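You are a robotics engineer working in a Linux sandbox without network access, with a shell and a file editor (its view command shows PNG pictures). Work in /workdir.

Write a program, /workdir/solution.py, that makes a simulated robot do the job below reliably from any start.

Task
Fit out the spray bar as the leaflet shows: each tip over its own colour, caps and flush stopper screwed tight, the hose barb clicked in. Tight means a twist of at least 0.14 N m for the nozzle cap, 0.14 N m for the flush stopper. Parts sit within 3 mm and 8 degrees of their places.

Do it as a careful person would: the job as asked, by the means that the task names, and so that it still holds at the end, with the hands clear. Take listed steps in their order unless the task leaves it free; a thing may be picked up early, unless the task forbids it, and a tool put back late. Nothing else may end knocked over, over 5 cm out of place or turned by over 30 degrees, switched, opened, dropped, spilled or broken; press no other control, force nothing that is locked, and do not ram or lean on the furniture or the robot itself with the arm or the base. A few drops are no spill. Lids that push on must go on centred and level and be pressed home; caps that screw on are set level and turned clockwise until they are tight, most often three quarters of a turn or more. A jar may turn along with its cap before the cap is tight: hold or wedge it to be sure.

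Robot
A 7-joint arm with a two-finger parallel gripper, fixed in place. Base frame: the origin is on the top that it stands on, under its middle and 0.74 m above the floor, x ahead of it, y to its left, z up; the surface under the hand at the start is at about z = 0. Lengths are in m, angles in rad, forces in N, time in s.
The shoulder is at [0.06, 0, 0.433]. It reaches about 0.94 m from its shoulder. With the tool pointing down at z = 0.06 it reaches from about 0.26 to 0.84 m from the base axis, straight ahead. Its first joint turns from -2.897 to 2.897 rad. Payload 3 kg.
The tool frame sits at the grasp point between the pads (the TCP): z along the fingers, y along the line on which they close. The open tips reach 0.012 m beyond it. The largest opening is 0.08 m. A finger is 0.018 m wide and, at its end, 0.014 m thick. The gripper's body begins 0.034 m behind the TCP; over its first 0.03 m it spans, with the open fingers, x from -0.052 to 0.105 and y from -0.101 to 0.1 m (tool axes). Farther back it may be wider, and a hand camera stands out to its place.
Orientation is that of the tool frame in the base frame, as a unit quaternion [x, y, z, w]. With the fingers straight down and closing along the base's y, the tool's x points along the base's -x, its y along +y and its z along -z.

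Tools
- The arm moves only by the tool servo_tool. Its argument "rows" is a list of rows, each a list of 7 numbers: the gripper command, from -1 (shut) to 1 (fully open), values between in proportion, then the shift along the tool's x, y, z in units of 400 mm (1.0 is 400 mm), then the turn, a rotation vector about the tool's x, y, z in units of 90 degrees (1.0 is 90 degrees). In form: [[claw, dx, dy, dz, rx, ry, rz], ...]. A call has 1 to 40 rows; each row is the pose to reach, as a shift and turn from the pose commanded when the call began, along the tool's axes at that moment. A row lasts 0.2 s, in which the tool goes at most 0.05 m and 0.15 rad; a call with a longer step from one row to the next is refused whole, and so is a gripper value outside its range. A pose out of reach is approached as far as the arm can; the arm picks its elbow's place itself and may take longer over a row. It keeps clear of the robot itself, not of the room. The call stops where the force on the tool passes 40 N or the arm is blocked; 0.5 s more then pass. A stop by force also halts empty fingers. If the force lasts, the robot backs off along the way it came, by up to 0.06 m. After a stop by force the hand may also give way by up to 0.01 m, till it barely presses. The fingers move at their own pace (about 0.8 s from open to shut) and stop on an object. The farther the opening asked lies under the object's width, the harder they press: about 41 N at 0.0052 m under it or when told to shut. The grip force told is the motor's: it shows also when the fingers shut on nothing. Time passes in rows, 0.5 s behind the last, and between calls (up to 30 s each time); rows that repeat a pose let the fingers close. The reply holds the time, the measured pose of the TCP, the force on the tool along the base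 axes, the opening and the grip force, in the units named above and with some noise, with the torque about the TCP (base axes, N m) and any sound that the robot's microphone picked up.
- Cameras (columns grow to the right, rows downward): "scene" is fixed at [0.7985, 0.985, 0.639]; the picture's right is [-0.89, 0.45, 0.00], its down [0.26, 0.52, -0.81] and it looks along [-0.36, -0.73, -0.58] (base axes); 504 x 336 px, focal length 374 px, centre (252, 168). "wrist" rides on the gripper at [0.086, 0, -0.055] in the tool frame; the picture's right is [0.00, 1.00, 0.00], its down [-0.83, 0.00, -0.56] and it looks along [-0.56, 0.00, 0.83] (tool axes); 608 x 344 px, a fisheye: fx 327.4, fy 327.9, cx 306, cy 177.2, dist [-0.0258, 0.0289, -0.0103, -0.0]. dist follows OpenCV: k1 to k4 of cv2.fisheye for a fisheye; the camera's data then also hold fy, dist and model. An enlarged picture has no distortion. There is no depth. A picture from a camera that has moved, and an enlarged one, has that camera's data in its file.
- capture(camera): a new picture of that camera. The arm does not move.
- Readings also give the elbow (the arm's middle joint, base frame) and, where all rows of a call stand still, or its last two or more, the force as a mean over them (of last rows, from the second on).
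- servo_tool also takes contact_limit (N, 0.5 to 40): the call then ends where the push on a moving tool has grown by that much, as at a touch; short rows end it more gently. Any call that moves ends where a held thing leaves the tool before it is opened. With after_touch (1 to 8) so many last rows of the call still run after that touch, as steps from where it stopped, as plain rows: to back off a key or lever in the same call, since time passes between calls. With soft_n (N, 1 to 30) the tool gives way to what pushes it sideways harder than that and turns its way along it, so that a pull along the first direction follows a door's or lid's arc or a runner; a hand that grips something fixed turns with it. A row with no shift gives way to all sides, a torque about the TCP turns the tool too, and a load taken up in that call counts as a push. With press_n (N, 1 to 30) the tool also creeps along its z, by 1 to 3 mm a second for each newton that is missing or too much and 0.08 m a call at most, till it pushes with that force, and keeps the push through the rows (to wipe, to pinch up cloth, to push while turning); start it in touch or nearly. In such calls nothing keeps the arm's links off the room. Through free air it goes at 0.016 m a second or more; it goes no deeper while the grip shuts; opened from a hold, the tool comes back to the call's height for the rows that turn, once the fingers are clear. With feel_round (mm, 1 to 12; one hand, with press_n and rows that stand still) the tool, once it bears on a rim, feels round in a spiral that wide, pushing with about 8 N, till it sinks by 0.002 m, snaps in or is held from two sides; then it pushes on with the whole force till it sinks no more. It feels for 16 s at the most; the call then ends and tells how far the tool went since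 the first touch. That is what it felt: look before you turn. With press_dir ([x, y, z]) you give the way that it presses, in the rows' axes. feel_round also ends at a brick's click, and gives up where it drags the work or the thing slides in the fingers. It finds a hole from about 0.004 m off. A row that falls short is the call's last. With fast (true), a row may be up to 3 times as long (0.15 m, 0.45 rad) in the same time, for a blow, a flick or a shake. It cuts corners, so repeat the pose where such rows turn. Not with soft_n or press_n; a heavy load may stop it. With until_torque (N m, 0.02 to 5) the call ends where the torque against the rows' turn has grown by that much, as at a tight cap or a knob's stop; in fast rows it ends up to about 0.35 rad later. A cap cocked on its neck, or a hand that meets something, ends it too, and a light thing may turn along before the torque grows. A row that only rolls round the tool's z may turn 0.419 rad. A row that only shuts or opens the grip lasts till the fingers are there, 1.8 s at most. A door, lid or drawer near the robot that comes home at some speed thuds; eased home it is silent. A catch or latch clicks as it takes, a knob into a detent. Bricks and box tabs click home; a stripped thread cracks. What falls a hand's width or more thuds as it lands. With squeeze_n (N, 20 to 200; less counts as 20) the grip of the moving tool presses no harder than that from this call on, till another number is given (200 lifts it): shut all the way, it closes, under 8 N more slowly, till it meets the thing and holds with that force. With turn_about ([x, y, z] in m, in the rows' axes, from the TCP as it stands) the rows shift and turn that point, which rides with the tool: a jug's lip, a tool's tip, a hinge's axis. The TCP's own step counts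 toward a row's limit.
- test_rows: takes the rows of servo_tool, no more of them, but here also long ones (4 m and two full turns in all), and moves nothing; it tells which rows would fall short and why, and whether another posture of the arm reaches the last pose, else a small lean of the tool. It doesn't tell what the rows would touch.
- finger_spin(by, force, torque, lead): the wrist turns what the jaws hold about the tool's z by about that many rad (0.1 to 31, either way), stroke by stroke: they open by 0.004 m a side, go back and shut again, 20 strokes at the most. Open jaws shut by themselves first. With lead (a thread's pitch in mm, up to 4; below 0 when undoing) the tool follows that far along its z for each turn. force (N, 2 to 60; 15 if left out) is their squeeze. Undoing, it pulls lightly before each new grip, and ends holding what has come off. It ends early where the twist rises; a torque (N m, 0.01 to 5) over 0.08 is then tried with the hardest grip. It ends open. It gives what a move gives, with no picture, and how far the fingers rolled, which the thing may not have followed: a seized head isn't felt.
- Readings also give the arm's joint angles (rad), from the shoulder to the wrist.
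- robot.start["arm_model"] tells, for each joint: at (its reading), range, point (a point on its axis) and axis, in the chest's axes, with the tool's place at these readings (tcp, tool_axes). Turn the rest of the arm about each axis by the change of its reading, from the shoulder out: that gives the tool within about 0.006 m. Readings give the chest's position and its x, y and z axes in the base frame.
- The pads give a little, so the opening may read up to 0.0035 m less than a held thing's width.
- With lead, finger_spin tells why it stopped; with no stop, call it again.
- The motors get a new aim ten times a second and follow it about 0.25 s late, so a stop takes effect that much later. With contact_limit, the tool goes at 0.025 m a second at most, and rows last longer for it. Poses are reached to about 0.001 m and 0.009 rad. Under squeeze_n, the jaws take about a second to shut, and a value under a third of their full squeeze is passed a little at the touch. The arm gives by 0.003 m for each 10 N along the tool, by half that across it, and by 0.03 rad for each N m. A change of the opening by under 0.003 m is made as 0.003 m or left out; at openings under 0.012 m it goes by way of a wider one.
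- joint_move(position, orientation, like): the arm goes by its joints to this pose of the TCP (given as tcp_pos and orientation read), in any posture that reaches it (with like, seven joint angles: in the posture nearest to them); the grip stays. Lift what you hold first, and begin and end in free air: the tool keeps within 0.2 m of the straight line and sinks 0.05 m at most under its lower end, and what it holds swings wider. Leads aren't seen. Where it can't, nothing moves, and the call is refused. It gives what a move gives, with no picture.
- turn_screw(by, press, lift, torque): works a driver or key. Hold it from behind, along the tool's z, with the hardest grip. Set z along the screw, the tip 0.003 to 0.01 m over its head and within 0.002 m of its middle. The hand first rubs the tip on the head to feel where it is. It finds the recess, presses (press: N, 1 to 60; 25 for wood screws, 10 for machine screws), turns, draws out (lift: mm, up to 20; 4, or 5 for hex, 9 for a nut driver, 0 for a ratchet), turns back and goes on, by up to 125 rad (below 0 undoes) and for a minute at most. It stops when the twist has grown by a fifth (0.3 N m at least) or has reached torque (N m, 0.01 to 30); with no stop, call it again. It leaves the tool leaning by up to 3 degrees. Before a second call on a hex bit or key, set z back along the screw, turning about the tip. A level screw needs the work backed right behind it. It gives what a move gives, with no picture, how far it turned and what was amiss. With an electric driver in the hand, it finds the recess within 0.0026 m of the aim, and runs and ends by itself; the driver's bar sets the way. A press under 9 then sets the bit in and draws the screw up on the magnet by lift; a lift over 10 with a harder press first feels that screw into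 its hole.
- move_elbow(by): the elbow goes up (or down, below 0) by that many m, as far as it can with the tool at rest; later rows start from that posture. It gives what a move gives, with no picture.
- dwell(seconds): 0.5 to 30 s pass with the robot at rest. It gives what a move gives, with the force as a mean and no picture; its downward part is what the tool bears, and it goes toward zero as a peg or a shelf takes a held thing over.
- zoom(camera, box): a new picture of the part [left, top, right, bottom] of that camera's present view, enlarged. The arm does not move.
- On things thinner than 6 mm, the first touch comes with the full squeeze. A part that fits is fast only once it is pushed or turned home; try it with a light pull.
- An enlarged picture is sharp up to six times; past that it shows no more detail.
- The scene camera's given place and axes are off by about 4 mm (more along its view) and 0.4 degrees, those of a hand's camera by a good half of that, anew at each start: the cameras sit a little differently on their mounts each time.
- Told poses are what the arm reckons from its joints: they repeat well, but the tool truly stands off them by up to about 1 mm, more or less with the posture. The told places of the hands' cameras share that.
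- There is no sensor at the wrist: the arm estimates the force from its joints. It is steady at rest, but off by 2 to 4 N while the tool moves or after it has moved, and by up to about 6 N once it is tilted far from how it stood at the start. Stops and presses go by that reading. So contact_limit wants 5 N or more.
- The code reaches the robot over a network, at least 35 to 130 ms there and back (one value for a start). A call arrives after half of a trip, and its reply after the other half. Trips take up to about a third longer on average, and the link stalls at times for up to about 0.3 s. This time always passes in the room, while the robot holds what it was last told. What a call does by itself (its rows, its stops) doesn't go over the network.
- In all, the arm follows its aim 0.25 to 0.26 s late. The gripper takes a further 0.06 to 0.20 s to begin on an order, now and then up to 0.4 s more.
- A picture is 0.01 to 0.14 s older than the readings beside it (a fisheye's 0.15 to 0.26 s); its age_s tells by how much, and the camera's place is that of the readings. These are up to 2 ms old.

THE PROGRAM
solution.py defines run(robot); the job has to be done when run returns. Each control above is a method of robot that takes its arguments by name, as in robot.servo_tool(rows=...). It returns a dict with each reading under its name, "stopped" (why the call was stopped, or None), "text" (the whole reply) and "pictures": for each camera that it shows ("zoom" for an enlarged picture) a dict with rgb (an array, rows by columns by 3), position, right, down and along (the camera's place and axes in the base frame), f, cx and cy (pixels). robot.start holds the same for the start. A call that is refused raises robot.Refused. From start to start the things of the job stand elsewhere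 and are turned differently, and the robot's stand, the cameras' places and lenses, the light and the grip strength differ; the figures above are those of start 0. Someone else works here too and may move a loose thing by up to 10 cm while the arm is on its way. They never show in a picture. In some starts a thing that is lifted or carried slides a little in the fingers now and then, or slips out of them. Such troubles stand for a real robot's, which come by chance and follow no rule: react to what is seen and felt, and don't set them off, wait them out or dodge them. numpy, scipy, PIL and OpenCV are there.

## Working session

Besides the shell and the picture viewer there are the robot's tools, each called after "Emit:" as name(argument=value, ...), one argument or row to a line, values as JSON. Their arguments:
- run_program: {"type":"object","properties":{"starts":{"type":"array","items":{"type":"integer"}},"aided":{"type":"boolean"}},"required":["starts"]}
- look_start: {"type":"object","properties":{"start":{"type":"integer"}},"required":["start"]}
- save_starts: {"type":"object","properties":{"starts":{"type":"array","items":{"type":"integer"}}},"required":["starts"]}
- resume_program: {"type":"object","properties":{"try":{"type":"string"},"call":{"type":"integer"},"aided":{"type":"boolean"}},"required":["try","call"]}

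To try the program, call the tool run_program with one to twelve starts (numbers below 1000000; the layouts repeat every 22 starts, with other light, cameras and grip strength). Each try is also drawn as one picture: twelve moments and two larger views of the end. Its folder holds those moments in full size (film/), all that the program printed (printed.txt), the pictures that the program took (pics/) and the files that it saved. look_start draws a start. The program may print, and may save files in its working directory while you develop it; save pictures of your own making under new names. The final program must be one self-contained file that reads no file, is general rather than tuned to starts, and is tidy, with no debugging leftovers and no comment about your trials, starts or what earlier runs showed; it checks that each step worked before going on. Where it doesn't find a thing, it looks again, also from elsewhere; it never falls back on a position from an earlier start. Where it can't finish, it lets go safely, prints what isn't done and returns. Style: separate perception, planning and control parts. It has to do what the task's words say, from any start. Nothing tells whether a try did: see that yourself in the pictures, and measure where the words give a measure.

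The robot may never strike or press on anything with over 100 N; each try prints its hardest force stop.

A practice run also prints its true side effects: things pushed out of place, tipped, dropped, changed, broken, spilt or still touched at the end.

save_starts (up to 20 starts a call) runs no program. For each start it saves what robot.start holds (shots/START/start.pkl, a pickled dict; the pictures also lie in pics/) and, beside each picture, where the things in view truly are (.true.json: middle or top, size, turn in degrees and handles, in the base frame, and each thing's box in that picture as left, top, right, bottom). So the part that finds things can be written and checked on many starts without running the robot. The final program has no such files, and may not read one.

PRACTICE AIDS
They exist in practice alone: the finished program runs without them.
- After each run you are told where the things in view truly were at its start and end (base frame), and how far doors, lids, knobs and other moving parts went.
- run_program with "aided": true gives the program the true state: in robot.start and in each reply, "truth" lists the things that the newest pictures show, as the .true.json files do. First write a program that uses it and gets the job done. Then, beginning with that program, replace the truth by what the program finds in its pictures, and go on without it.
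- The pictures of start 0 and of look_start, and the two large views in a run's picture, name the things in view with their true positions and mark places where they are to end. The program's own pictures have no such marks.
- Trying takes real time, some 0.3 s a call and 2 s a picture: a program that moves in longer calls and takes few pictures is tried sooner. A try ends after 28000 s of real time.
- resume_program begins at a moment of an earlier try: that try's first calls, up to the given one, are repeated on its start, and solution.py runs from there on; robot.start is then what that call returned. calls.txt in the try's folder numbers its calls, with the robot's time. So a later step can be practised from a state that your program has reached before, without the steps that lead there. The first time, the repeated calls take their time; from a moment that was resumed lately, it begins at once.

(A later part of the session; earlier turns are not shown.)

```bash
cd /workdir && cat src/e_kin.py src/f_plan.py
```

```text
# ---------------------------------------------------------------------------- planning

def stacked(poses):
    return np.array([pose.p for pose in poses]), np.array([pose.R for pose in poses])


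class Kinematics:
    """Forward and inverse kinematics, for many postures at once."""

    def __init__(self, start):
        model = start["arm_model"]
        chest = Pose(np.array(start["chest position"]), np.array(start["chest axes"]).T)
        self.at = np.array(model["at"])
        self.low, self.high = np.array(model["range"]).T
        self.points = chest.apply(model["point"])
        self.axes = unit(np.array(model["axis"]) @ chest.R.T)
        self.tool = Pose(chest.apply(model["tcp"]), Rotation.from_quat(start["orientation"]).as_matrix())
        self.skew = np.array([np.cross(np.eye(3), a) for a in self.axes])

    def forward(self, q):
        """Tool places, tool axes, and a point on and the way of each joint's axis."""
        q = np.atleast_2d(q) - self.at
        n = len(q)
        R, t = np.tile(np.eye(3), (n, 1, 1)), np.zeros((n, 3))
        points, axes = np.empty((n, 7, 3)), np.empty((n, 7, 3))
        for j, K in enumerate(self.skew):
            points[:, j], axes[:, j] = R @ self.points[j] + t, R @ self.axes[j]
            a = q[:, j, None, None]
            R = R @ (np.eye(3) + np.sin(a) * K + (1 - np.cos(a)) * (K @ K))
            t = points[:, j] - R @ self.points[j]
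        return R @ self.tool.p + t, R @ self.tool.R, points, axes

    def inverse(self, poses, seed=None):
        """Postures for the poses, with the elbow high or near the seed, and which of them hold."""
        p, R = stacked(poses)
        if seed is not None:
            return self._solve(p, R, np.broadcast_to(seed, (len(p), 7)))
        q, ok = self._solve(p, R, self._upright(p, R))
        for swivel in (0.8, -0.8):
            left = np.flatnonzero(~ok)
            if len(left):
                q[left], ok[left] = self._solve(p[left], R[left], self._upright(p[left], R[left]) + swivel * np.array([-0.7, 0, 1, 0, -0.5, 0, 0]))
        return q, ok

    def strain(self, q):
        """How near the postures come to the joints' stops, or to a sideways elbow."""
        slack = np.minimum(q - self.low, self.high - q)
        return np.sum(np.maximum(0, 1 - slack / 0.3) ** 2, axis=-1) + 0.3 * q[..., 2] ** 2

    def _solve(self, p, R, q):
        low, high = self.low + 0.06, self.high - 0.06
        q = np.clip(q, low, high)
        rest = q.copy()
        for step in range(60):
            tp, tR, points, axes = self.forward(q)
            error = np.hstack([p - tp, 0.3 * rotvec_of(R @ tR.transpose(0, 2, 1))])
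            size = np.linalg.norm(error, axis=1)
            if step == 59 or (step > 8 and size.max() < 1e-4):
                break
            J = np.concatenate([np.cross(axes, tp[:, None] - points), 0.3 * axes], 2).transpose(0, 2, 1)
            error *= np.minimum(1, 0.1 / np.maximum(size, 1e-9))[:, None]
            pull = np.zeros_like(q)
            if step < 40:
                pull[:, 2] = 0.3 * (rest[:, 2] - q[:, 2])
                pull += 0.5 * (np.clip(q, low + 0.15, high - 0.15) - q)
            free = np.ones_like(q)
            for _ in range(2):
                Jf = J * free[:, None]
                gain = Jf.transpose(0, 2, 1) @ np.linalg.inv(Jf @ Jf.transpose(0, 2, 1) + 1e-4 * np.eye(6))
                move = pull * free + (gain @ (error[..., None] - Jf @ pull[..., None]))[..., 0]
                free = free * ~(((q <= low) & (move < 0)) | ((q >= high) & (move > 0)))
            q = np.clip(q + np.clip(move, -0.4, 0.4), low, high)
        return q, size < 5e-4

    def _upright(self, p, R):
        wrist = p - 0.207 * R[:, :, 2] - self.points[0]
        swing = np.arctan2(wrist[:, 1], wrist[:, 0])
        out = np.clip((np.hypot(wrist[:, 0], wrist[:, 1]) - 0.25) / 0.5, 0, 1)
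        yaw = np.arctan2(-R[:, 1, 0], -R[:, 0, 0])
        middle = (self.low[6] + self.high[6]) / 2
        zero = np.zeros(len(p))
        return np.stack([swing, 1.3 * out - 0.2, zero, 2.85 - 1.9 * out, zero, 0.4 + 0.6 * out,
                         middle + wrap(swing - yaw - middle)], 1)



def skin(piece, step):
    """Points all over a piece's surface, about a step apart."""
    dots = [piece.points]
    for triangle in piece.points[ConvexHull(piece.points).simplices]:
        n = int(np.ceil(2 * np.linalg.norm(triangle - np.roll(triangle, 1, 0), axis=1).max() / step))
        dots.append(np.array([(i, j, n - i - j) for i in range(n + 1) for j in range(n + 1 - i)]) @ triangle / n)
    dots = np.vstack(dots)
    tree, wanted = cKDTree(dots), np.ones(len(dots), bool)
    for k, dot in enumerate(dots):
        if wanted[k]:
            wanted[[near for near in tree.query_ball_point(dot, 0.8 * step) if near > k and near >= len(piece.points)]] = False
    return dots[wanted]


FINGER_SKIN = skin(FINGER, 6 * MM)
HAND_SKIN = np.vstack([skin(piece, 17 * MM) for piece in HAND])
WRIST_BALLS = np.array([[0, 0, -130, 47], [0, -60, -135, 35], [0, 0, -170, 52], [0, 0, -210, 56], [0, 0, -250, 52]]) * MM
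FAR = 0.03


def hand_balls(gap, load=None):
    """The hand at that opening, and what it holds, as balls in the tool's frame: x, y, z and radius."""
    finger = FINGER_SKIN + [0, gap / 2, 0]
    parts = [(finger, 0), (finger * [1, -1, 1], 0), (HAND_SKIN, 3 * MM)]
    if load is not None:
        parts.append((load.pose.apply(load.kind.points[::4]), 0))
    return np.vstack([np.column_stack([points, np.full(len(points), radius)]) for points, radius in parts] + [WRIST_BALLS])


class Room:
    """What the hand and the arm have to keep clear of: the table at its level, and solids with their padding."""

    def __init__(self, level, solids, padded=()):
        self.level, self.lumps = level, []
        for (piece, pose), padding in [(s, 0.0) for s in solids] + [(s, 0.012) for s in padded]:
            points, normals = pose.apply(piece.points), piece.planes[:, :3] @ pose.R.T
            self.lumps.append((points.min(0) - padding, points.max(0) + padding,
                               normals, piece.planes[:, 3] - normals @ pose.p - padding))

    def distance(self, points, radii):
        """The least gap between the solids and each row of balls, up to FAR."""
        gaps = np.full(points.shape[:2], FAR)
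        reach = radii + FAR
        low, high = (points - reach[:, None]).min(1), (points + reach[:, None]).max(1)
        for lump_low, lump_high, normals, offsets in self.lumps:
            rows = np.flatnonzero(np.all((high > lump_low) & (low < lump_high), axis=1))
            row, ball = np.nonzero(points[rows, :, 2] - reach < lump_high[2])
            near = points[rows[row], ball]
            keep = np.all((near + reach[ball, None] > lump_low) & (near - reach[ball, None] < lump_high), axis=1)
            at = rows[row[keep]], ball[keep]
            gaps[at] = np.minimum(gaps[at], (near[keep] @ normals.T + offsets).max(1) - radii[at[1]])
        return gaps.min(1)

    def hand_gaps(self, p, R, balls):
        """For each tool pose: the gap to the solids and the gap to the table."""
        points = p[:, None] + balls[:, :3] @ R.transpose(0, 2, 1)
        return self.distance(points, balls[:, 3]), (points[..., 2] - balls[:, 3]).min(1) - self.level

    def arm_gaps(self, points, axes):
        """For each posture: the gap between the wrist or forearm and anything else."""
        wrist, elbow, side = points[:, 5], points[:, 3], axes[:, 5]
        balls = np.stack([wrist + share * (elbow - wrist) + s * side for share in (0, 0.2, 0.45) for s in (-0.07, 0, 0.07)], 1)
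        radii = np.full(balls.shape[1], 0.06)
        return np.minimum(self.distance(balls, radii), (balls[..., 2] - radii).min(1) - self.level)

    def in_sight(self, origin, targets):
        """The share of the targets that no solid hides from the origin."""
        points = origin + np.linspace(0.15, 0.985, 60)[:, None] * (np.atleast_2d(targets) - origin)[:, None]
        return float(np.mean(self.distance(points, np.zeros(60)) > 0))


@dataclass(eq=False)
class Way:
    """A way in from free air to a working pose, in straight stretches."""
    poses: list              # the first lies in free air, the last is the working pose
    gap: float               # the fingers' opening on the way
    cost: float
    note: object = None
    posture: np.ndarray = None

    def steps(self, length=8 * MM):
        counts = [int(np.ceil(a.gap_to(b)[0] / length)) for a, b in zip(self.poses, self.poses[1:])]
        return [Pose(a.p + k / n * (b.p - a.p), b.R) for a, b, n in zip(self.poses, self.poses[1:], counts)
                for k in range(n)] + self.poses[-1:]


def crowding(gaps, wanted=8 * MM):
    return 3 * np.maximum(0, 1 - gaps / wanted) ** 2


def within_finger(x, z):
    """How far a point lies within the finger's outline, as seen along the line on which it closes."""
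    return np.minimum(np.minimum(0.009 - np.abs(x), 0.012 - z), (0.0188 - np.abs(x) - z) / np.sqrt(2))


def pad_seat(hold, axis, up, height):
    """Where on the pads (x, z of the tool) a hold's middle should lie, and how firm that is (0 to 1).

    axis and up are the part's axis and the vertical in the tool's axes; height is the hold's above the floor.
    """
    middle, length = np.mean(hold.span) * MM, np.ptp(hold.span) * MM
    seats = np.stack(np.meshgrid(np.arange(-9, 9.1, 0.5), [0], np.arange(-3, 12.1, 0.5)), -1).reshape(-1, 3) * MM
    tips = FINGER.points[FINGER.points[:, 2] > -0.01] * [1, 0, 1]
    along, above = (tips[None] - seats[:, None]) @ axis + middle, (tips[None] - seats[:, None]) @ up + height
    allowed = (along.min(1) >= hold.lowest * MM) & (above.min(1) > 0.8 * MM)
    line = seats[:, None] + np.linspace(-0.5, 0.5, 7)[:, None] * length * axis
    inside = np.minimum(within_finger(line[..., 0], line[..., 2]), line[..., 2] + 0.005)
    firmness = np.clip(inside / (3 * MM), 0, 1).mean(1) * allowed
    best = np.argmax(firmness - np.linalg.norm(seats - [0, 0, 0.006], axis=1))
    return seats[best], firmness[best]


def closing_lines(thing, hold):
    """The level directions along which the pads may close on a part, each with a cost."""
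    axis = thing.pose.axis
    if hold.across:
        spin, leeway = hold.across
        offsets = np.arange(-leeway, leeway + 1, 8)
        lines = [(thing.pose.R @ flat(np.radians(spin + offset)), 0.6 * (offset / max(leeway, 1)) ** 2) for offset in offsets]
    elif abs(axis[2]) > 0.9:
        lines = [(flat(angle), 0.0) for angle in np.radians(np.arange(0, 180, 10))]
    else:
        lines = [(unit(np.cross(axis, UP)), 0.0)]
    return [(sign * flat(heading(line)), cost + 10 * line[2] ** 2) for line, cost in lines if abs(line[2]) < 0.35 for sign in (1, -1)]


def grasp_poses(thing):
    """Every tool pose that takes the part by one of its holds, with the width held and a cost."""
    standing = thing.standing
    pitches = (0, -12, -24, -36, -46, 12, 24) if standing else range(-48, 31, 6)
    seats = {}
    for rank, hold in enumerate(thing.kind.holds):
        middle = thing.pose.apply(UP * np.mean(hold.span) * MM)
        height = middle[2] - thing.floor + (0.008 if thing.perched else 0)
        for (line, extra), pitch in itertools.product(closing_lines(thing, hold), pitches):
            R = tool_axes(heading(line) - np.pi / 2, np.radians(pitch))
            key = rank, *np.round(thing.pose.axis @ R, 1), pitch
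            if key not in seats:
                seats[key] = pad_seat(hold, thing.pose.axis @ R, R[2], height)
            seat, firmness = seats[key]
            if firmness > 0.3:
                cost = extra + 1.2 * rank + 2.5 * (1 - firmness) + (abs(pitch) / 20 if standing else (pitch / 50) ** 2)
                yield Pose(middle - R @ seat, R), hold.width * MM, cost


def pinch_poses(thing):
    """Tool poses that pinch the part anywhere between two opposite bulges, with the width held and a cost."""
    points = thing.pose.apply(np.vstack([skin(piece, 1.5 * MM) for piece in thing.kind.pieces]))
    first = heading(thing.pose.R[:, 0] if thing.standing else thing.pose.axis)
    for yaw, pitch in itertools.product(first + np.radians(np.arange(0, 360, 10)), (0, -16, -32, -46, 14, 28)):
        R = tool_axes(yaw, np.radians(pitch))
        tips = thing.floor - (FINGER.points @ R[2]).min()
        places = np.array([thing.middle * [1, 1, 0] + ahead * MM * flat(yaw) + (tips + above * MM) * UP
                           for ahead in np.arange(-22.5, 23, 2.5) for above in (1, 4, 7, 11)])
        x, y, z = np.moveaxis((points @ R)[None] - (places @ R)[:, None], -1, 0)
        depth = within_finger(x, z)
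        reach, contact, firmness = [], [], []
        for side in (y, -y):
            reach.append(np.where(depth > -0.8 * MM, side, -np.inf).max(1))
            touching = (side > reach[-1][:, None] - 0.5 * MM) & (depth > 0) & (z > -0.005)
            firmness.append(np.where(touching, depth, 0).max(1))
            contact.append([np.sum(c * touching, 1) / np.maximum(touching.sum(1), 1) for c in (x, z)])
        firmness, width = np.minimum(*firmness), np.maximum(reach[0] + reach[1], MM)
        askew = np.linalg.norm(np.subtract(*contact), axis=0) / width
        costs = 8 * askew + 2.5 * np.maximum(0, 1 - firmness / (5 * MM)) + abs(pitch) / 40
        for k in np.flatnonzero((firmness > 1.8 * MM) & (askew < 0.35) & (width > 4 * MM)):
            yield Pose(places[k] + R[:, 1] * (reach[0][k] - reach[1][k]) / 2, R), round(width[k] / MM) * MM, costs[k]


class Planner:
    """Chooses viewpoints, grasps, placings and routes in a room."""

    def __init__(self, kinematics, room, posture):
        self.kinematics, self.room, self.posture = kinematics, room, posture

    def sift(self, ways, load=None, least=1.2 * MM, doubt=None):
        """Yields those of the ways that the arm can go, roughly the cheapest first."""
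        for gap in {way.gap for way in ways}:
            group, balls = [way for way in ways if way.gap == gap], hand_balls(gap)
            poses = list({way.poses[-1]: None for way in group})
            gaps, heights = self.room.hand_gaps(*stacked(poses), balls)
            costs = {pose: cost + (doubt(pose.apply(balls[:, :3])) if doubt else 0)
                     for pose, cost, free in zip(poses, crowding(gaps), (gaps > least) & (heights > 0)) if free}
            for way in group:
                way.cost += costs.get(way.poses[-1], np.inf)
        ways, served = sorted((way for way in ways if way.cost < np.inf), key=lambda way: way.cost), set()
        while ways := [way for way in ways if way.poses[-1] not in served]:
            batch, ways = ways[:40], ways[40:]
            inner, reached = self.kinematics.inverse([way.poses[-1] for way in batch])
            outer, entered = self.kinematics.inverse([way.poses[0] for way in batch], inner)
            gaps = np.minimum(*(self.room.arm_gaps(*self.kinematics.forward(q)[2:]) for q in (inner, outer)))
            costs = (np.maximum(self.kinematics.strain(inner), self.kinematics.strain(outer)) + crowding(gaps, 0.02)
                     + 0.12 * np.abs(outer - self.posture).max(1) + 0.5 * np.abs(outer - inner).max(1))
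            for way, posture, cost in zip(batch, outer, costs):
                way.posture, way.cost = posture, way.cost + cost
            for way in sorted(itertools.compress(batch, reached & entered & (gaps > 0)), key=lambda way: way.cost):
                if way.poses[-1] not in served and self._free(way, load(way) if load else None, least):
                    served.add(way.poses[-1])
                    yield way
            served.update(way.poses[-1] for way in itertools.compress(batch, ~reached))

    def _free(self, way, load, least):
        p, R = stacked(way.steps())
        gaps = self.room.hand_gaps(p, R, hand_balls(way.gap))[0]
        if load is not None:
            points = p[:, None] + load.pose.apply(load.kind.points[::2]) @ R.transpose(0, 2, 1)
            carried = self.room.distance(points, np.zeros(points.shape[1]))
            if carried.min() < min(carried[-1] - 0.5 * MM, least):
                return False
        return gaps.min() > least and gaps[0] > 6 * MM

    def viewpoints(self, eye, target, distance, tilt, aside=0.0, unlike=(), gap=0.08, leeway=25):
        """Poses that show the target about tilt degrees off the vertical and aside degrees under the picture's middle."""
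        way = eye.told.R @ [0, np.sin(np.radians(aside)), np.cos(np.radians(aside))]
        slant = np.degrees(angle_between(way, UP))
        probes = target + np.vstack([ring(8 * MM, 0, 6), [0, 0, 0]]) + 3 * MM * UP
        ways = []
        for yaw, more, farther in itertools.product(range(0, 360, 20), (0, -0.5, 0.5, 1, 1.6), (1, 0.8, 1.3)):
            R = tool_axes(np.radians(yaw), np.radians(tilt + more * leeway - slant))
            ray = R @ way
            camera = target - farther * distance * ray
            cost = abs(more) + 3 * abs(np.log(farther)) + sum(3 * max(0, 1 - angle_between(ray, other) / 0.7) for other in unlike)
            ways.append(Way([Pose(camera - R @ eye.told.p, R)], gap, cost, camera))
        for way in ways:
            way.cost += np.inf if way.poses[0].p[2] < self.room.level + 0.06 else 0
        found = itertools.islice(self.sift(ways, least=0.015), 30)
        return sorted(found, key=lambda way: way.cost + 5 * (1 - self.room.in_sight(way.note, probes)))

    def grasps(self, thing, poses, doubt=None):
        """Ways to the poses, with the width held as their note: from above, along the fingers or low from the side."""
        ways = []
        for pose, width, cost in poses:
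            side = unit(np.cross(pose.R[:, 1], UP))
            tracks = [([0.06 * UP], 0), ([0.06 * UP - 0.035 * pose.axis, -0.035 * pose.axis], 0.6)]
            tracks += [([0.06 * UP + s * side, 0.003 * UP + s * side, 0.002 * UP], 1.2) for s in (-0.035, 0.035)]
            for (play, narrow), (track, awkward) in itertools.product(((12 * MM, 0), (5 * MM, 0.8)), tracks):
                ways.append(Way([pose.shifted(shift) for shift in track] + [pose], width + play, cost + narrow + awkward, width))
        return self.sift(ways, lambda way: in_hand(thing, way.poses[-1]), doubt=doubt)

    def placings(self, load, width, seat, step=15):
        """Ways that set the held part down in the seat's pose, turned about the vertical as suits the arm.

        Where the fingers can't go all the way down, the way ends a little higher and the part is to drop.
        """
        middle = seat.apply(load.kind.centre)
        goals = [seat.turned(spin * UP, middle) for spin in np.radians(np.arange(0, 360, step))]
        poses = [goal @ load.pose.inverse() for goal in goals]
        (p, R), rises = stacked(poses), np.arange(0, 6.1, 0.5) * MM
        clear = np.array([np.minimum(*self.room.hand_gaps(p + rise * UP, R, hand_balls(width))) > 0.6 * MM for rise in rises])
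        ways = [Way([pose.shifted((rise + 0.045) * UP), pose.shifted(rise * UP)], width + 8 * MM,
                    100 * rise + angle_between(pose.axis, -UP) ** 2, goal)
                for pose, goal, rise, possible in zip(poses, goals, rises[clear.argmax(0)], clear.any(0)) if possible]
        return self.sift(ways, least=0.3 * MM)

    def transfer(self, thing, seat, doubt=None):
        """The cheapest pair of a grasp and a placing that brings a part to its seat, or None."""
        best, placings = (np.inf, None), {}
        for count, grasp in enumerate(self.grasps(thing, grasp_poses(thing), doubt)):
            if grasp.cost + min((way.cost for way in placings.values() if way), default=0) * thing.standing > best[0] - 0.2 or count > 60:
                break
            load = in_hand(thing, grasp.poses[-1])
            key = grasp.note, *np.round(load.pose.axis, 1)
            if key not in placings:
                placings[key] = next(self.placings(load, grasp.note, seat), None)
            if placings.get(key) and grasp.cost + placings[key].cost < best[0]:
                best = (grasp.cost + placings[key].cost, grasp)
        return best[1]

    def route(self, goal, gap, load=None):
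        """Postures that lead to the goal posture along straight, free lines of the joints; None if there are none."""
        balls = hand_balls(gap, load)
        nodes = np.array([self.posture, goal])
        gaps, heights = self._posture_gaps(nodes, balls)
        least, lowest = min(0.012, gaps.min() - 1.5 * MM), min(0.04, heights.min() - 2 * MM)
        if self._line_is_free(*nodes, balls, least, lowest):
            return [goal]
        nodes = np.vstack([nodes, self._stopovers(nodes)])
        lengths = np.abs(nodes[:, None] - nodes).max(2) + 0.8
        checked = set()
        while True:
            before = dijkstra(lengths, indices=0, return_predecessors=True)[1]
            if before[1] < 0:
                return None
            chain = [1]
            while chain[-1]:
                chain.append(before[chain[-1]])
            for b, a in zip(chain, chain[1:]):
                if (a, b) not in checked and not self._line_is_free(nodes[a], nodes[b], balls, least, lowest):
                    lengths[a, b] = np.inf
                    break
                checked.add((a, b))
            else:
                return list(nodes[chain[-2::-1]])

    def _stopovers(self, ends):
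        """Postures over either end, and upright ones between and beside them."""
        p, R = self.kinematics.forward(ends)[:2]
        lifted = [(Pose(p[k] + rise * UP, R[k]), ends[k]) for k in (0, 1) for rise in (0.05, 0.12, 0.24)]
        for share, height in itertools.product((0, 0.33, 0.67, 1), (0.2, 0.38)):
            seed = ends[0] + share * (ends[1] - ends[0])
            place, axes = (x[0] for x in self.kinematics.forward(seed)[:2])
            for reach in (np.clip(np.hypot(*place[:2]), 0.36, 0.7), 0.42):
                lifted.append((Pose(reach * flat(heading(place)) + height * UP, tool_axes(heading(np.cross(axes[:, 1], UP)))), seed))
        q, ok = self.kinematics.inverse([pose for pose, _ in lifted], np.array([seed for _, seed in lifted]))
        return q[ok]

    def _posture_gaps(self, q, balls):
        p, R, points, axes = self.kinematics.forward(q)
        gaps, heights = self.room.hand_gaps(p, R, balls)
        return np.minimum(gaps, self.room.arm_gaps(points, axes)), heights

    def _line_is_free(self, a, b, balls, least, lowest):
        q = np.linspace(a, b, int(np.abs(b - a).max() / 0.03) + 4)
        p = self.kinematics.forward(q)[0]
        if np.linalg.norm(p - np.linspace(p[0], p[-1], len(p)), axis=1).max() > 0.16 or p[:, 2].min() < min(p[[0, -1], 2]) - 0.035:
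            return False
        gaps, heights = self._posture_gaps(q, balls)
        return gaps.min() >= least and heights.min() >= lowest


def in_hand(thing, tool):
    return Thing(thing.kind, tool.inverse() @ thing.pose, thing.match)
```

```bash
cd /workdir && cat tools/dev.py exp/lib1.py exp/e6.py exp/e4.py; cat /tmp/plan.py
```

```text
"""exec'd by the offline scripts: loads src and adds drawing helpers"""
import glob,pickle,sys,time
for _f in sorted(glob.glob('src/[a-z]_*.py')): exec(compile(open(_f).read(),_f,'exec'))
from tools.data import *
from tools.mont import mont
np.set_printoptions(precision=4,suppress=True,linewidth=170)
def view_of(l,eye): return View(l['pic'],tool_pose(l['arm']),l['arm']['finger_gap'],eye)
def bgr(v): return np.ascontiguousarray(v.rgb[...,::-1])
def draw_solids(im,v,solids,c=(0,255,0)):
    for piece,pose in solids:
        cv2.polylines(im,[cv2.convexHull(np.round(np.clip(v.project(pose.apply(piece.points)),-1e4,1e4)*16).astype(np.int32))],True,c,1,cv2.LINE_AA,4)
    return im
def draw_thing(im,v,t,c=(0,255,0),others=()):
    _,px,_=outline(v,t,others)
    for p in px: cv2.circle(im,tuple(np.round(p*16).astype(int)),10,c,-1,cv2.LINE_AA,4)
    return im
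def crop(im,c,h,out=None):
    o=out or 2*h; z=o/(2*h)
    return cv2.warpAffine(im,np.array([[z,0,o/2-z*c[0]],[0,z,o/2-z*c[1]]]),(o,o),flags=cv2.INTER_CUBIC)
def label(im,t,row=0): cv2.putText(im,t,(3,13+14*row),0,0.45,(0,255,255),1); return im
def tilt_of(p): return np.degrees(angle_between(p.axis,UP))
CAL=pickle.load(open('/workdir/tools/calib.pkl','rb'))
def setup(r):
    L=log(r); eye=Eye(L[-1]['start']); eye.learn_table([view_of(l,eye) for l in L if l['tag']=='over'])
    c=CAL[r]; eye.mount=Pose(c[0],c[1]); return L,eye,Bar(Pose(c[2],c[3]),dict(zip(NOZZLES,('yellow','purple','green'))),{})
def zoomed(v,P,half,out=600,gain=1.5):
    import copy; v=copy.copy(v); c=v.project(P); h=half*v.scale(P); z=out/(2*h)
    im=crop(np.clip(bgr(v)*gain,0,255).astype(np.uint8),c,h,out); v.centre=(v.centre-c)*z+out/2; v.f*=z; v.frame=np.array([out,out]); return im,v
def start0():
    L=pickle.load(open('runs/007_start0/log.pkl','rb')); eye=Eye(pickle.load(open('shots/0/start.pkl','rb')))
    eye.learn_table([view_of(l,eye) for l in L[32:]])
    bar=Bar(Pose(np.array([0.435,0.2717,0]),turn(np.pi/4*UP)),{},{})
    P=dict(F=FLUSH,Y=NOZZLES[0],P=NOZZLES[1],G=NOZZLES[2],I=INLET)
    S=[find_bore(view_of(l,eye),bar,P[l['tag'][4]],0.006) for l in L if l['tag'].startswith('port')]
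    S=[s for s in S if s and angle_between(s.view.camera.R@s.place,-UP)>0.3]
    bar,res=calibrate(eye,bar,S); return L,eye,bar,res
KN={'nozzle strainer':STRAINER,'rubber seal':SEAL,'nozzle cap':CAP,'hose barb':BARB,'flush stopper':STOPPER,**{p+' nozzle tip':k for p,k in TIPS.items()}}
LEAF={r:Pose(*x) for r,x in pickle.load(open('/workdir/tools/leaf.pkl','rb')).items()}
def true_things(r,L=None):
    """things from the truth; lying ones by the pictures"""
    L,eye,bar=setup(r); out=[]
    for t in L[-1]['truth']:
        if t['name'] not in KN: continue
        k=KN[t['name']]
        if t['tilt']==0 and not k.winged: out.append(Thing(k,Pose(np.array([*t['centre'][:2],t['foot_top_z'][0]]),np.eye(3)))); continue
        V=[view_of(l,eye) for l in L if l['tag'] in(t['name'],'survey')]; V=[v for v in V if v.holds(v.project(np.array(t['centre'])),15) and not v.cover(v.fingers,3)[tuple(v.project(np.array(t['centre'])).astype(int)[::-1])]]
        V.sort(key=lambda v:-v.f); fl=0.005*(t['foot_top_z'][0]>0.003) if t['tilt']==0 else 0.005*(t['centre'][2]>0.0125)
        f=identify(V[:1],k,np.array([*t['centre'][:2],fl]),bar.solids,0.012)
        out.append(Thing(k,f.pose.shifted([0,0,fl-f.floor]),f.match))
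    return out
import pickle
np.set_printoptions(precision=4, suppress=True, linewidth=160)
CAMP=np.array([0.086,0,-0.055]); CAMA=np.array([-0.561,0,0.8278])
def extra(l):
    keys=('clock','tcp_pos','orientation','wrist_force','moment','finger_gap','finger_force','joint angles','elbow','chest position','chest axes','joints allow','truth')
    return [x for x in l['text'].split('\n') if not x.startswith(keys)]
class A:
    def __init__(s,robot):
        s.r=robot; s.last=robot.start; s.log=[]; s.K=Kinematics(pickle.loads(START0)); s.truth=robot.start.get('truth')
        s.grip=1.0 if robot.start['finger_gap']>0.075 else (-1.0 if robot.start['finger_force']>5 else robot.start['finger_gap']/0.04-1)
        s.goal=s.pose
    @property
    def pose(s): return Pose(np.array(s.last['tcp_pos']),Rotation.from_quat(s.last['orientation']).as_matrix())
    @property
    def q(s): return np.array(s.last['joint angles'])
    def row(s,T):
        d=s.pose.inverse()@T
        return [float(s.grip)]+list(d.p/0.4)+list(rotvec_of(d.R)/(np.pi/2))
    def go(s,T,step=0.045,astep=0.14,hold=0,**kw):
        d,a=s.pose.gap_to(T); n=max(1,int(np.ceil(d/step)),int(np.ceil(a/astep)))
        P=[s.pose.towards(T,k/n) for k in range(1,n+1)]+[T]*hold
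        return s.path(P,**kw)
    def path(s,P,**kw):
        s.goal=P[-1]
        for i in range(0,len(P),40):
            t=time.time(); s.last=s.r.servo_tool(rows=[s.row(T) for T in P[i:i+40]],**kw); s.dt=time.time()-t
            if s.last['stopped']: break
        return s.last
    def jaws(s,gap,**kw):
        s.grip=max(-1,min(1,gap/0.04-1)); s.last=s.r.servo_tool(rows=[[s.grip,0,0,0,0,0,0]],**kw)
    def jm(s,T,seed=None):
        q,ok=s.K.inverse([T],seed)
        if not ok[0]: print('no ik'); return False
        s.goal=T; t=time.time(); c=s.last['clock']; q0=s.q
        try: s.last=s.r.joint_move(position=list(T.p),orientation=list(Rotation.from_matrix(T.R).as_quat()),like=list(q[0]))
        except s.r.Refused as e: print('refused',e); return False
        s.info=('dq',round(np.abs(q[0]-q0).max(),2),'qerr',round(np.abs(s.q-q[0]).max(),3),'T',round(s.last['clock']-c,1),'real',round(time.time()-t,1))
        return True
    def show(s,tag=''):
        l=s.last
        print(tag,'t',l['clock'],'p',s.pose.p,'err',np.round((s.pose.p-s.goal.p)*1000,1),np.round(rotvec_of(s.pose.R@s.goal.R.T),3),'F',l['wrist_force'],'M',l['moment'],'gap',l['finger_gap'],l['finger_force'],l['stopped'] or '',extra(l) or '')
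    def lookpose(s,target,yaw,dist,pitch=0.0):
        R=tool_axes(yaw,pitch); return Pose(np.array(target)-R@(CAMP+CAMA*dist),R)
    def zoom(s,box,cam='wrist',tag=''):
        time.sleep(0.3)
        r=s.r.zoom(camera=cam,box=[float(b) for b in box]); s.log.append(dict(pic=dict(r['pictures']['zoom']),tag=tag,arm=dict(s.last),truth=r.get('truth')))
        if r.get('truth'): s.truth=r['truth']
        return r['pictures']['zoom']
    def wzoom(s,P,half,tag=''):
        d=s.pose.local(P)-CAMP; v=np.array([d[1],d@[-0.8278,0,-0.561],d@CAMA]); th=angle_between(v,UP); u=unit(v[:2])*th*327.4
        h=327.4*half/np.linalg.norm(v); c=np.array([306,177.2])+u; c=np.clip(c,h,[608-h,344-h])
        return s.zoom([c[0]-h,c[1]-h,c[0]+h,c[1]+h],tag=tag)
    def szoom(s,p,half,tag=''):
        c=pickle.loads(START0)['scene'] if 'scene' not in s.r.start['pictures'] else s.r.start['pictures']['scene']
        d=np.array(p)-c['position']; z=d@c['along']
        u=c['cx']+c['f']*(d@c['right'])/z; v=c['cy']+c['f']*(d@c['down'])/z; h=half*c['f']/z
        return s.zoom([max(0,u-1.5*h),max(0,v-h),min(504,u+1.5*h),min(336,v+h)],'scene',tag)
    def save(s): pickle.dump(s.log,open('log.pkl','wb'))
START0=pickle.dumps({'arm_model': {'at': [0.59114, -0.49567, 0.05184, 2.7365, 0.03159, 0.90111, 0.6175], 'range': [[-2.86234, 2.86234], [-1.72788, 1.72788], [-2.86234, 2.86234], [0.10472, 3.03687], [-2.86234, 2.86234], [-0.57596, 3.12414], [-3.64774, 2.07694]], 'point': [[0.06, 0.0, 0.0], [0.06, 0.0, 0.0], [-0.0648, -0.0838, 0.278], [-0.007, -0.0398, 0.3172], [0.2787, 0.1661, 0.1432], [0.2787, 0.1661, 0.1432], [0.3504, 0.217, 0.0362]], 'axis': [[0.0, 0.0, 1.0], [-0.5573, 0.8303, 0.0], [-0.395, -0.2651, 0.8796], [-0.5944, 0.8038, -0.0246], [0.6391, 0.4535, -0.6212], [-0.5786, 0.8156, 0.0002], [-0.0006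, -0.0002, -1.0]], 'slides': [False, False, False, False, False, False, False], 'tcp': [0.3503, 0.2169, -0.0638], 'tool_axes': [[-1.0, 0.0005, 0.0006], [0.0005, 1.0, -0.0002], [-0.0006, -0.0002, -1.0]]}, 'chest position': [-0.0002, 0.0002, 0.4331], 'chest axes': [[1.0, -0.0002, 0.0], [0.0002, 1.0, 0.0], [0.0, 0.0, 1.0]], 'orientation': [0.0, 1.0, 0.0, 0.0], 'scene': {'position': [0.7985, 0.985, 0.639], 'right': [-0.894, 0.4481, 0.0], 'down': [0.26, 0.5186, -0.8145], 'along': [-0.365, -0.7282, -0.5801], 'f': 374.3, 'cx': 252.0, 'cy': 168.0, 'age_s': 0.087}})
BIAS=np.array([0.0005,0.0007,-0.0003])
PORT={k:np.array(v)+BIAS for k,v in dict(P=(0.4345,0.271,0.078),G=(0.4982,0.3347,0.078),Y=(0.3706,0.2073,0.078),I=(0.5535,0.3899,0.0645),F=(0.3155,0.1521,0.0645)).items()}
def tell(a,name,near=None):
    t=[x for x in a.truth if name in x['name']]
    if near is not None and t: t=[min(t,key=lambda x:np.linalg.norm(np.array(x['centre'])-near))]
    print('   truth',[{k:v for k,v in x.items() if k not in('box','size')} for x in t])
def exact(a,T):
    a.go(T)
    for _ in range(2):
        if a.pose.gap_to(T)[0]>0.0003: a.go(T)
def pick(a,T,opening,shut=0.0,tag='',**kw):
    a.jaws(opening); a.jm(T.shifted([0,0,0.11])); exact(a,T.shifted([0,0,0.012])); a.go(T,contact_limit=6); a.show('down')
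    a.jaws(shut,**kw); a.show('shut'); a.go(T.shifted([0,0,0.12])); a.show('lift'); a.wzoom(T.shifted([0,0,0.12]).apply([0,0,0.018]),0.026,tag+' held')
def run(robot):
    a=A(robot); a.K=Kinematics(robot.start); seen=[]
    def note():
        for t in a.truth or []:
            if not any(u['name']==t['name'] and np.linalg.norm(np.array(u['centre'])-t['centre'])<0.004 for u in seen): seen.append(t)
    note()
    a.go(Pose(np.array([*a.pose.p[:2],0.42]),a.pose.R)); a.jaws(0.01)
    def station(P,dist,yaws,pitches=(-34,-22,-10,2)):
        C=[(y,p) for y in yaws for p in pitches]; T=[a.lookpose(P,y,dist,np.radians(p)) for y,p in C]
        q,ok=a.K.inverse(T,margin=0.15)
        cost=[abs(p+34)/20+0.3*np.abs(qq-a.q).max()+(0 if o and t.p[2]>0.31 and np.hypot(t.p[0]-0.06,t.p[1])>0.22 else 99) for (y,p),qq,o,t in zip(C,q,ok,T)]
        k=int(np.argmin(cost)); 
        if cost[k]<50: a.jm(T[k],q[k])
    station(np.array([0.45,0,0]),0.62,[np.pi])
    for box in([0,0,344,344],[264,0,608,344]): a.zoom(box,tag='over'); note()
    a.jaws(0.08)
    S=np.array([t['centre'] for t in seen if 'seal' in t['name']]); O=[np.array(t['centre']) for t in seen if 'orange' in t['name']]
    if len(S)>=2:
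        S=S[np.argsort(np.linalg.norm(S,axis=1))]; ang=np.round(heading(S[-1]-S[0])/(np.pi/4))*np.pi/4; bar=S.mean(0)-0.32*flat(ang)-0.02*flat(ang+np.pi/2); bar[2]=0
    else:
        c=np.mean([t['centre'] for t in seen if 'leaflet' not in t['name']],0); ang=np.round((heading(c)+0.3)/(np.pi/4))*np.pi/4; bar=c*[1,1,0]
    done=set()
    for u in(0,0.28,-0.26):
        P=bar+u*flat(ang)-0.02*flat(ang+np.pi/2)
        station(P,0.46,ang+np.arange(8)*np.pi/4); a.zoom([132,0,476,344],tag='survey'); note()
        for i,t in enumerate(seen):
            if i in done or 'leaflet' in t['name'] or np.linalg.norm(np.array(t['centre'])-P)>0.21: continue
            key=t['name'] if 'strainer' not in t['name'] and 'cap' not in t['name'] else i
            if key in done: continue
            done|={i,key}; a.wzoom(np.array(t['centre']),0.055,tag=t['name'])
    S=np.array([t['centre'] for t in seen if 'seal' in t['name']])
    if len(S)==3:
        S=S[np.argsort(np.linalg.norm(S,axis=1))]; ang=np.round(heading(S[-1]-S[0])/(np.pi/4))*np.pi/4; bar=S.mean(0)-0.32*flat(ang)-0.02*flat(ang+np.pi/2); bar[2]=0
        a.jaws(0.06); a.jm(Pose(bar+[0,0,0.33],tool_axes(ang+np.pi/2)))
        for u,y,p in((0,90,-30),(0,180,-10),(0,0,10),(0,-90,-10),(0.168,0,-15),(-0.168,0,-15)):
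            P=bar+u*flat(ang)+[0,0,0.077 if u==0 else 0.064]
            if a.jm(a.lookpose(P,ang+np.radians(y),0.18,np.radians(p))): a.wzoom(P,0.03,tag='port %g'%u)
    else: print('seals',len(S))
    a.log.append(dict(tag='all',truth=seen,bar=bar,ang=ang,start={k:v for k,v in robot.start.items()})); a.save()
def put(a,T,depth,name,opening):
    a.jm(T.shifted([0,0,0.05])); exact(a,T.shifted([0,0,depth+0.004])); a.wzoom(a.pose.apply([0,0,0.025]),0.026,name+' hover'); a.show('hover')
    a.go(T.shifted([0,0,-0.003]),step=0.004,contact_limit=6); a.show('in'); a.wzoom(a.pose.apply([0,0,0.015]),0.02,name+' in'); tell(a,name,PORT['P'])
    a.jaws(opening); a.show('open'); a.go(a.pose.shifted([0,0,0.05])); a.wzoom(PORT['P'],0.026,name+' done'); tell(a,name,PORT['P'])
def run(robot):
    a=A(robot); R=tool_axes(-0.8); P=PORT['P']; R2=tool_axes(0.78)
    pick(a,Pose(np.array([0.48,0.233,0.0265+0.012])+BIAS,tool_axes(-0.78)),0.02,tag='strainer'); tell(a,'strainer',a.pose.p)
    put(a,Pose(P+[0,0,0.0265-0.0232+0.012],R),0.0232,'strainer',0.02)
    pick(a,Pose(np.array([0.6116,0.4773,0.014+0.012])+BIAS,tool_axes(0.78)),0.028,0.0,tag='seal',squeeze_n=20); tell(a,'seal',a.pose.p)
    put(a,Pose(P+[0,0,0.0028-0.001+0.012],R),0.007,'seal',0.026)
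    pick(a,Pose(np.array([0.368,0.100,0.005+0.012])+BIAS,tool_axes(-0.78)),0.024,0.0,tag='tip',squeeze_n=200); tell(a,'purple',a.pose.p)
    put(a,Pose(P+[0,0,0.0054+0.005+0.012],R),0.005,'purple',0.024)
    pick(a,Pose(np.array([0.427,0.087,0.005+0.012])+BIAS,tool_axes(np.radians(28))),0.042,tag='cap'); tell(a,'cap',a.pose.p)
    T=Pose(P+[0,0,0.005+0.012],R)
    a.jm(T.shifted([0,0,0.05])); exact(a,T.shifted([0,0,0.024])); a.wzoom(a.pose.apply([0,0,0.02]),0.03,'cap hover')
    a.go(T.shifted([0,0,-0.015]),step=0.004,contact_limit=6); a.show('cap on'); a.wzoom(a.pose.apply([0,0,0.015]),0.03,'cap on'); tell(a,'cap',P)
    a.save()
exec(open('tools/dev.py').read())
W=pickle.load(open('tools/things.pkl','rb')); KB={k.name:k for k in KINDS}; ims=[]
def desc(w): R=w.poses[-1].R; return 'c%.1f p%.0f n%d g%.0f'%(w.cost,-np.degrees(np.arcsin(R[2,0])),len(w.poses),w.gap*1000)
for r in runs()[int(sys.argv[1])::2]:
    L,eye,bar=setup(r); K=Kinematics(L[-1]['start']); T=[Thing(KB[n],Pose(p,R)) for n,p,R in W[r]]; q=K.inverse([Pose(bar.pose.p+[0,0,0.25],tool_axes(heading(bar.pose.p)))])[0][0]
    jobs=[(STRAINER,p,54) for p in NOZZLES]+[(SEAL,p,80) for p in NOZZLES]+[(TIPS[bar.paints[p]],p,82.6) for p in NOZZLES]+[(CAP,p,72) for p in NOZZLES]+[(BARB,INLET,57),(STOPPER,FLUSH,58)]
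    fitted=[]; out=[]; t0=time.time()
    for k,port,z in jobs:
        t=[x for x in T if x.kind is k][0]; T.remove(t)
        room=Room(0,bar.solids+STAND+[s for x in T+fitted for s in x.solids],[(LEAFLET,LEAF[r])]); P=Planner(K,room,q)
        seat=Pose(bar.mouth(port)*[1,1,0]+z*MM*UP,np.eye(3)); g=P.transfer(t,seat)
        s=k.name[:7]+str(bar.pose.local(t.middle)[:2].round(2))
        if not g:
            t1=time.time(); first=next(P.grasps(t,list(grasp_poses(t))+[(a,b,c+1) for a,b,c in pinch_poses(t)]),None); out.append(s+' STAGE %s %.1fs'%(first and (desc(first),first.note),time.time()-t1))
            if not first or first.cost>3.5:
                V=[view_of(l,eye) for l in L if l['tag'] in(k.name,'nozzle '+k.name,'survey')]; V=[v for v in V if v.holds(v.project(t.middle),15) and not v.cover(v.fingers,3)[tuple(v.project(t.middle).astype(int)[::-1])]]; v=max(V,key=lambda v:v.f)
                im,w=zoomed(v,t.middle,0.055,260,1.4); first and draw_solids(im,w,[(FINGER,first.poses[-1]@Pose(R@[0,first.gap/2,0],R)) for R in(np.eye(3),np.diag([-1.,-1,1]))],(255,0,255)); ims.append(label(draw_thing(im,w,t),r[-2:]+s))
        else:
            load=in_hand(t,g.poses[-1]); pl=next(Planner(K,room,g.posture).placings(load,g.note,seat))
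            a=P.route(g.posture,g.gap); b=Planner(K,room,g.posture).route(pl.posture,g.gap,load); q=pl.posture
            if g.cost>3.5 or a is None or b is None: out.append('%s %s | %s r%s %s'%(s,desc(g),desc(pl),a and len(a),b and len(b)))
        fitted.append(Thing(k,seat))
    print(r[-2:],'%.0fs'%(time.time()-t0),*out,sep='\n   ',flush=True)
pickle.dump(ims,open('/tmp/ims%s.pkl'%sys.argv[1],'wb'))
```

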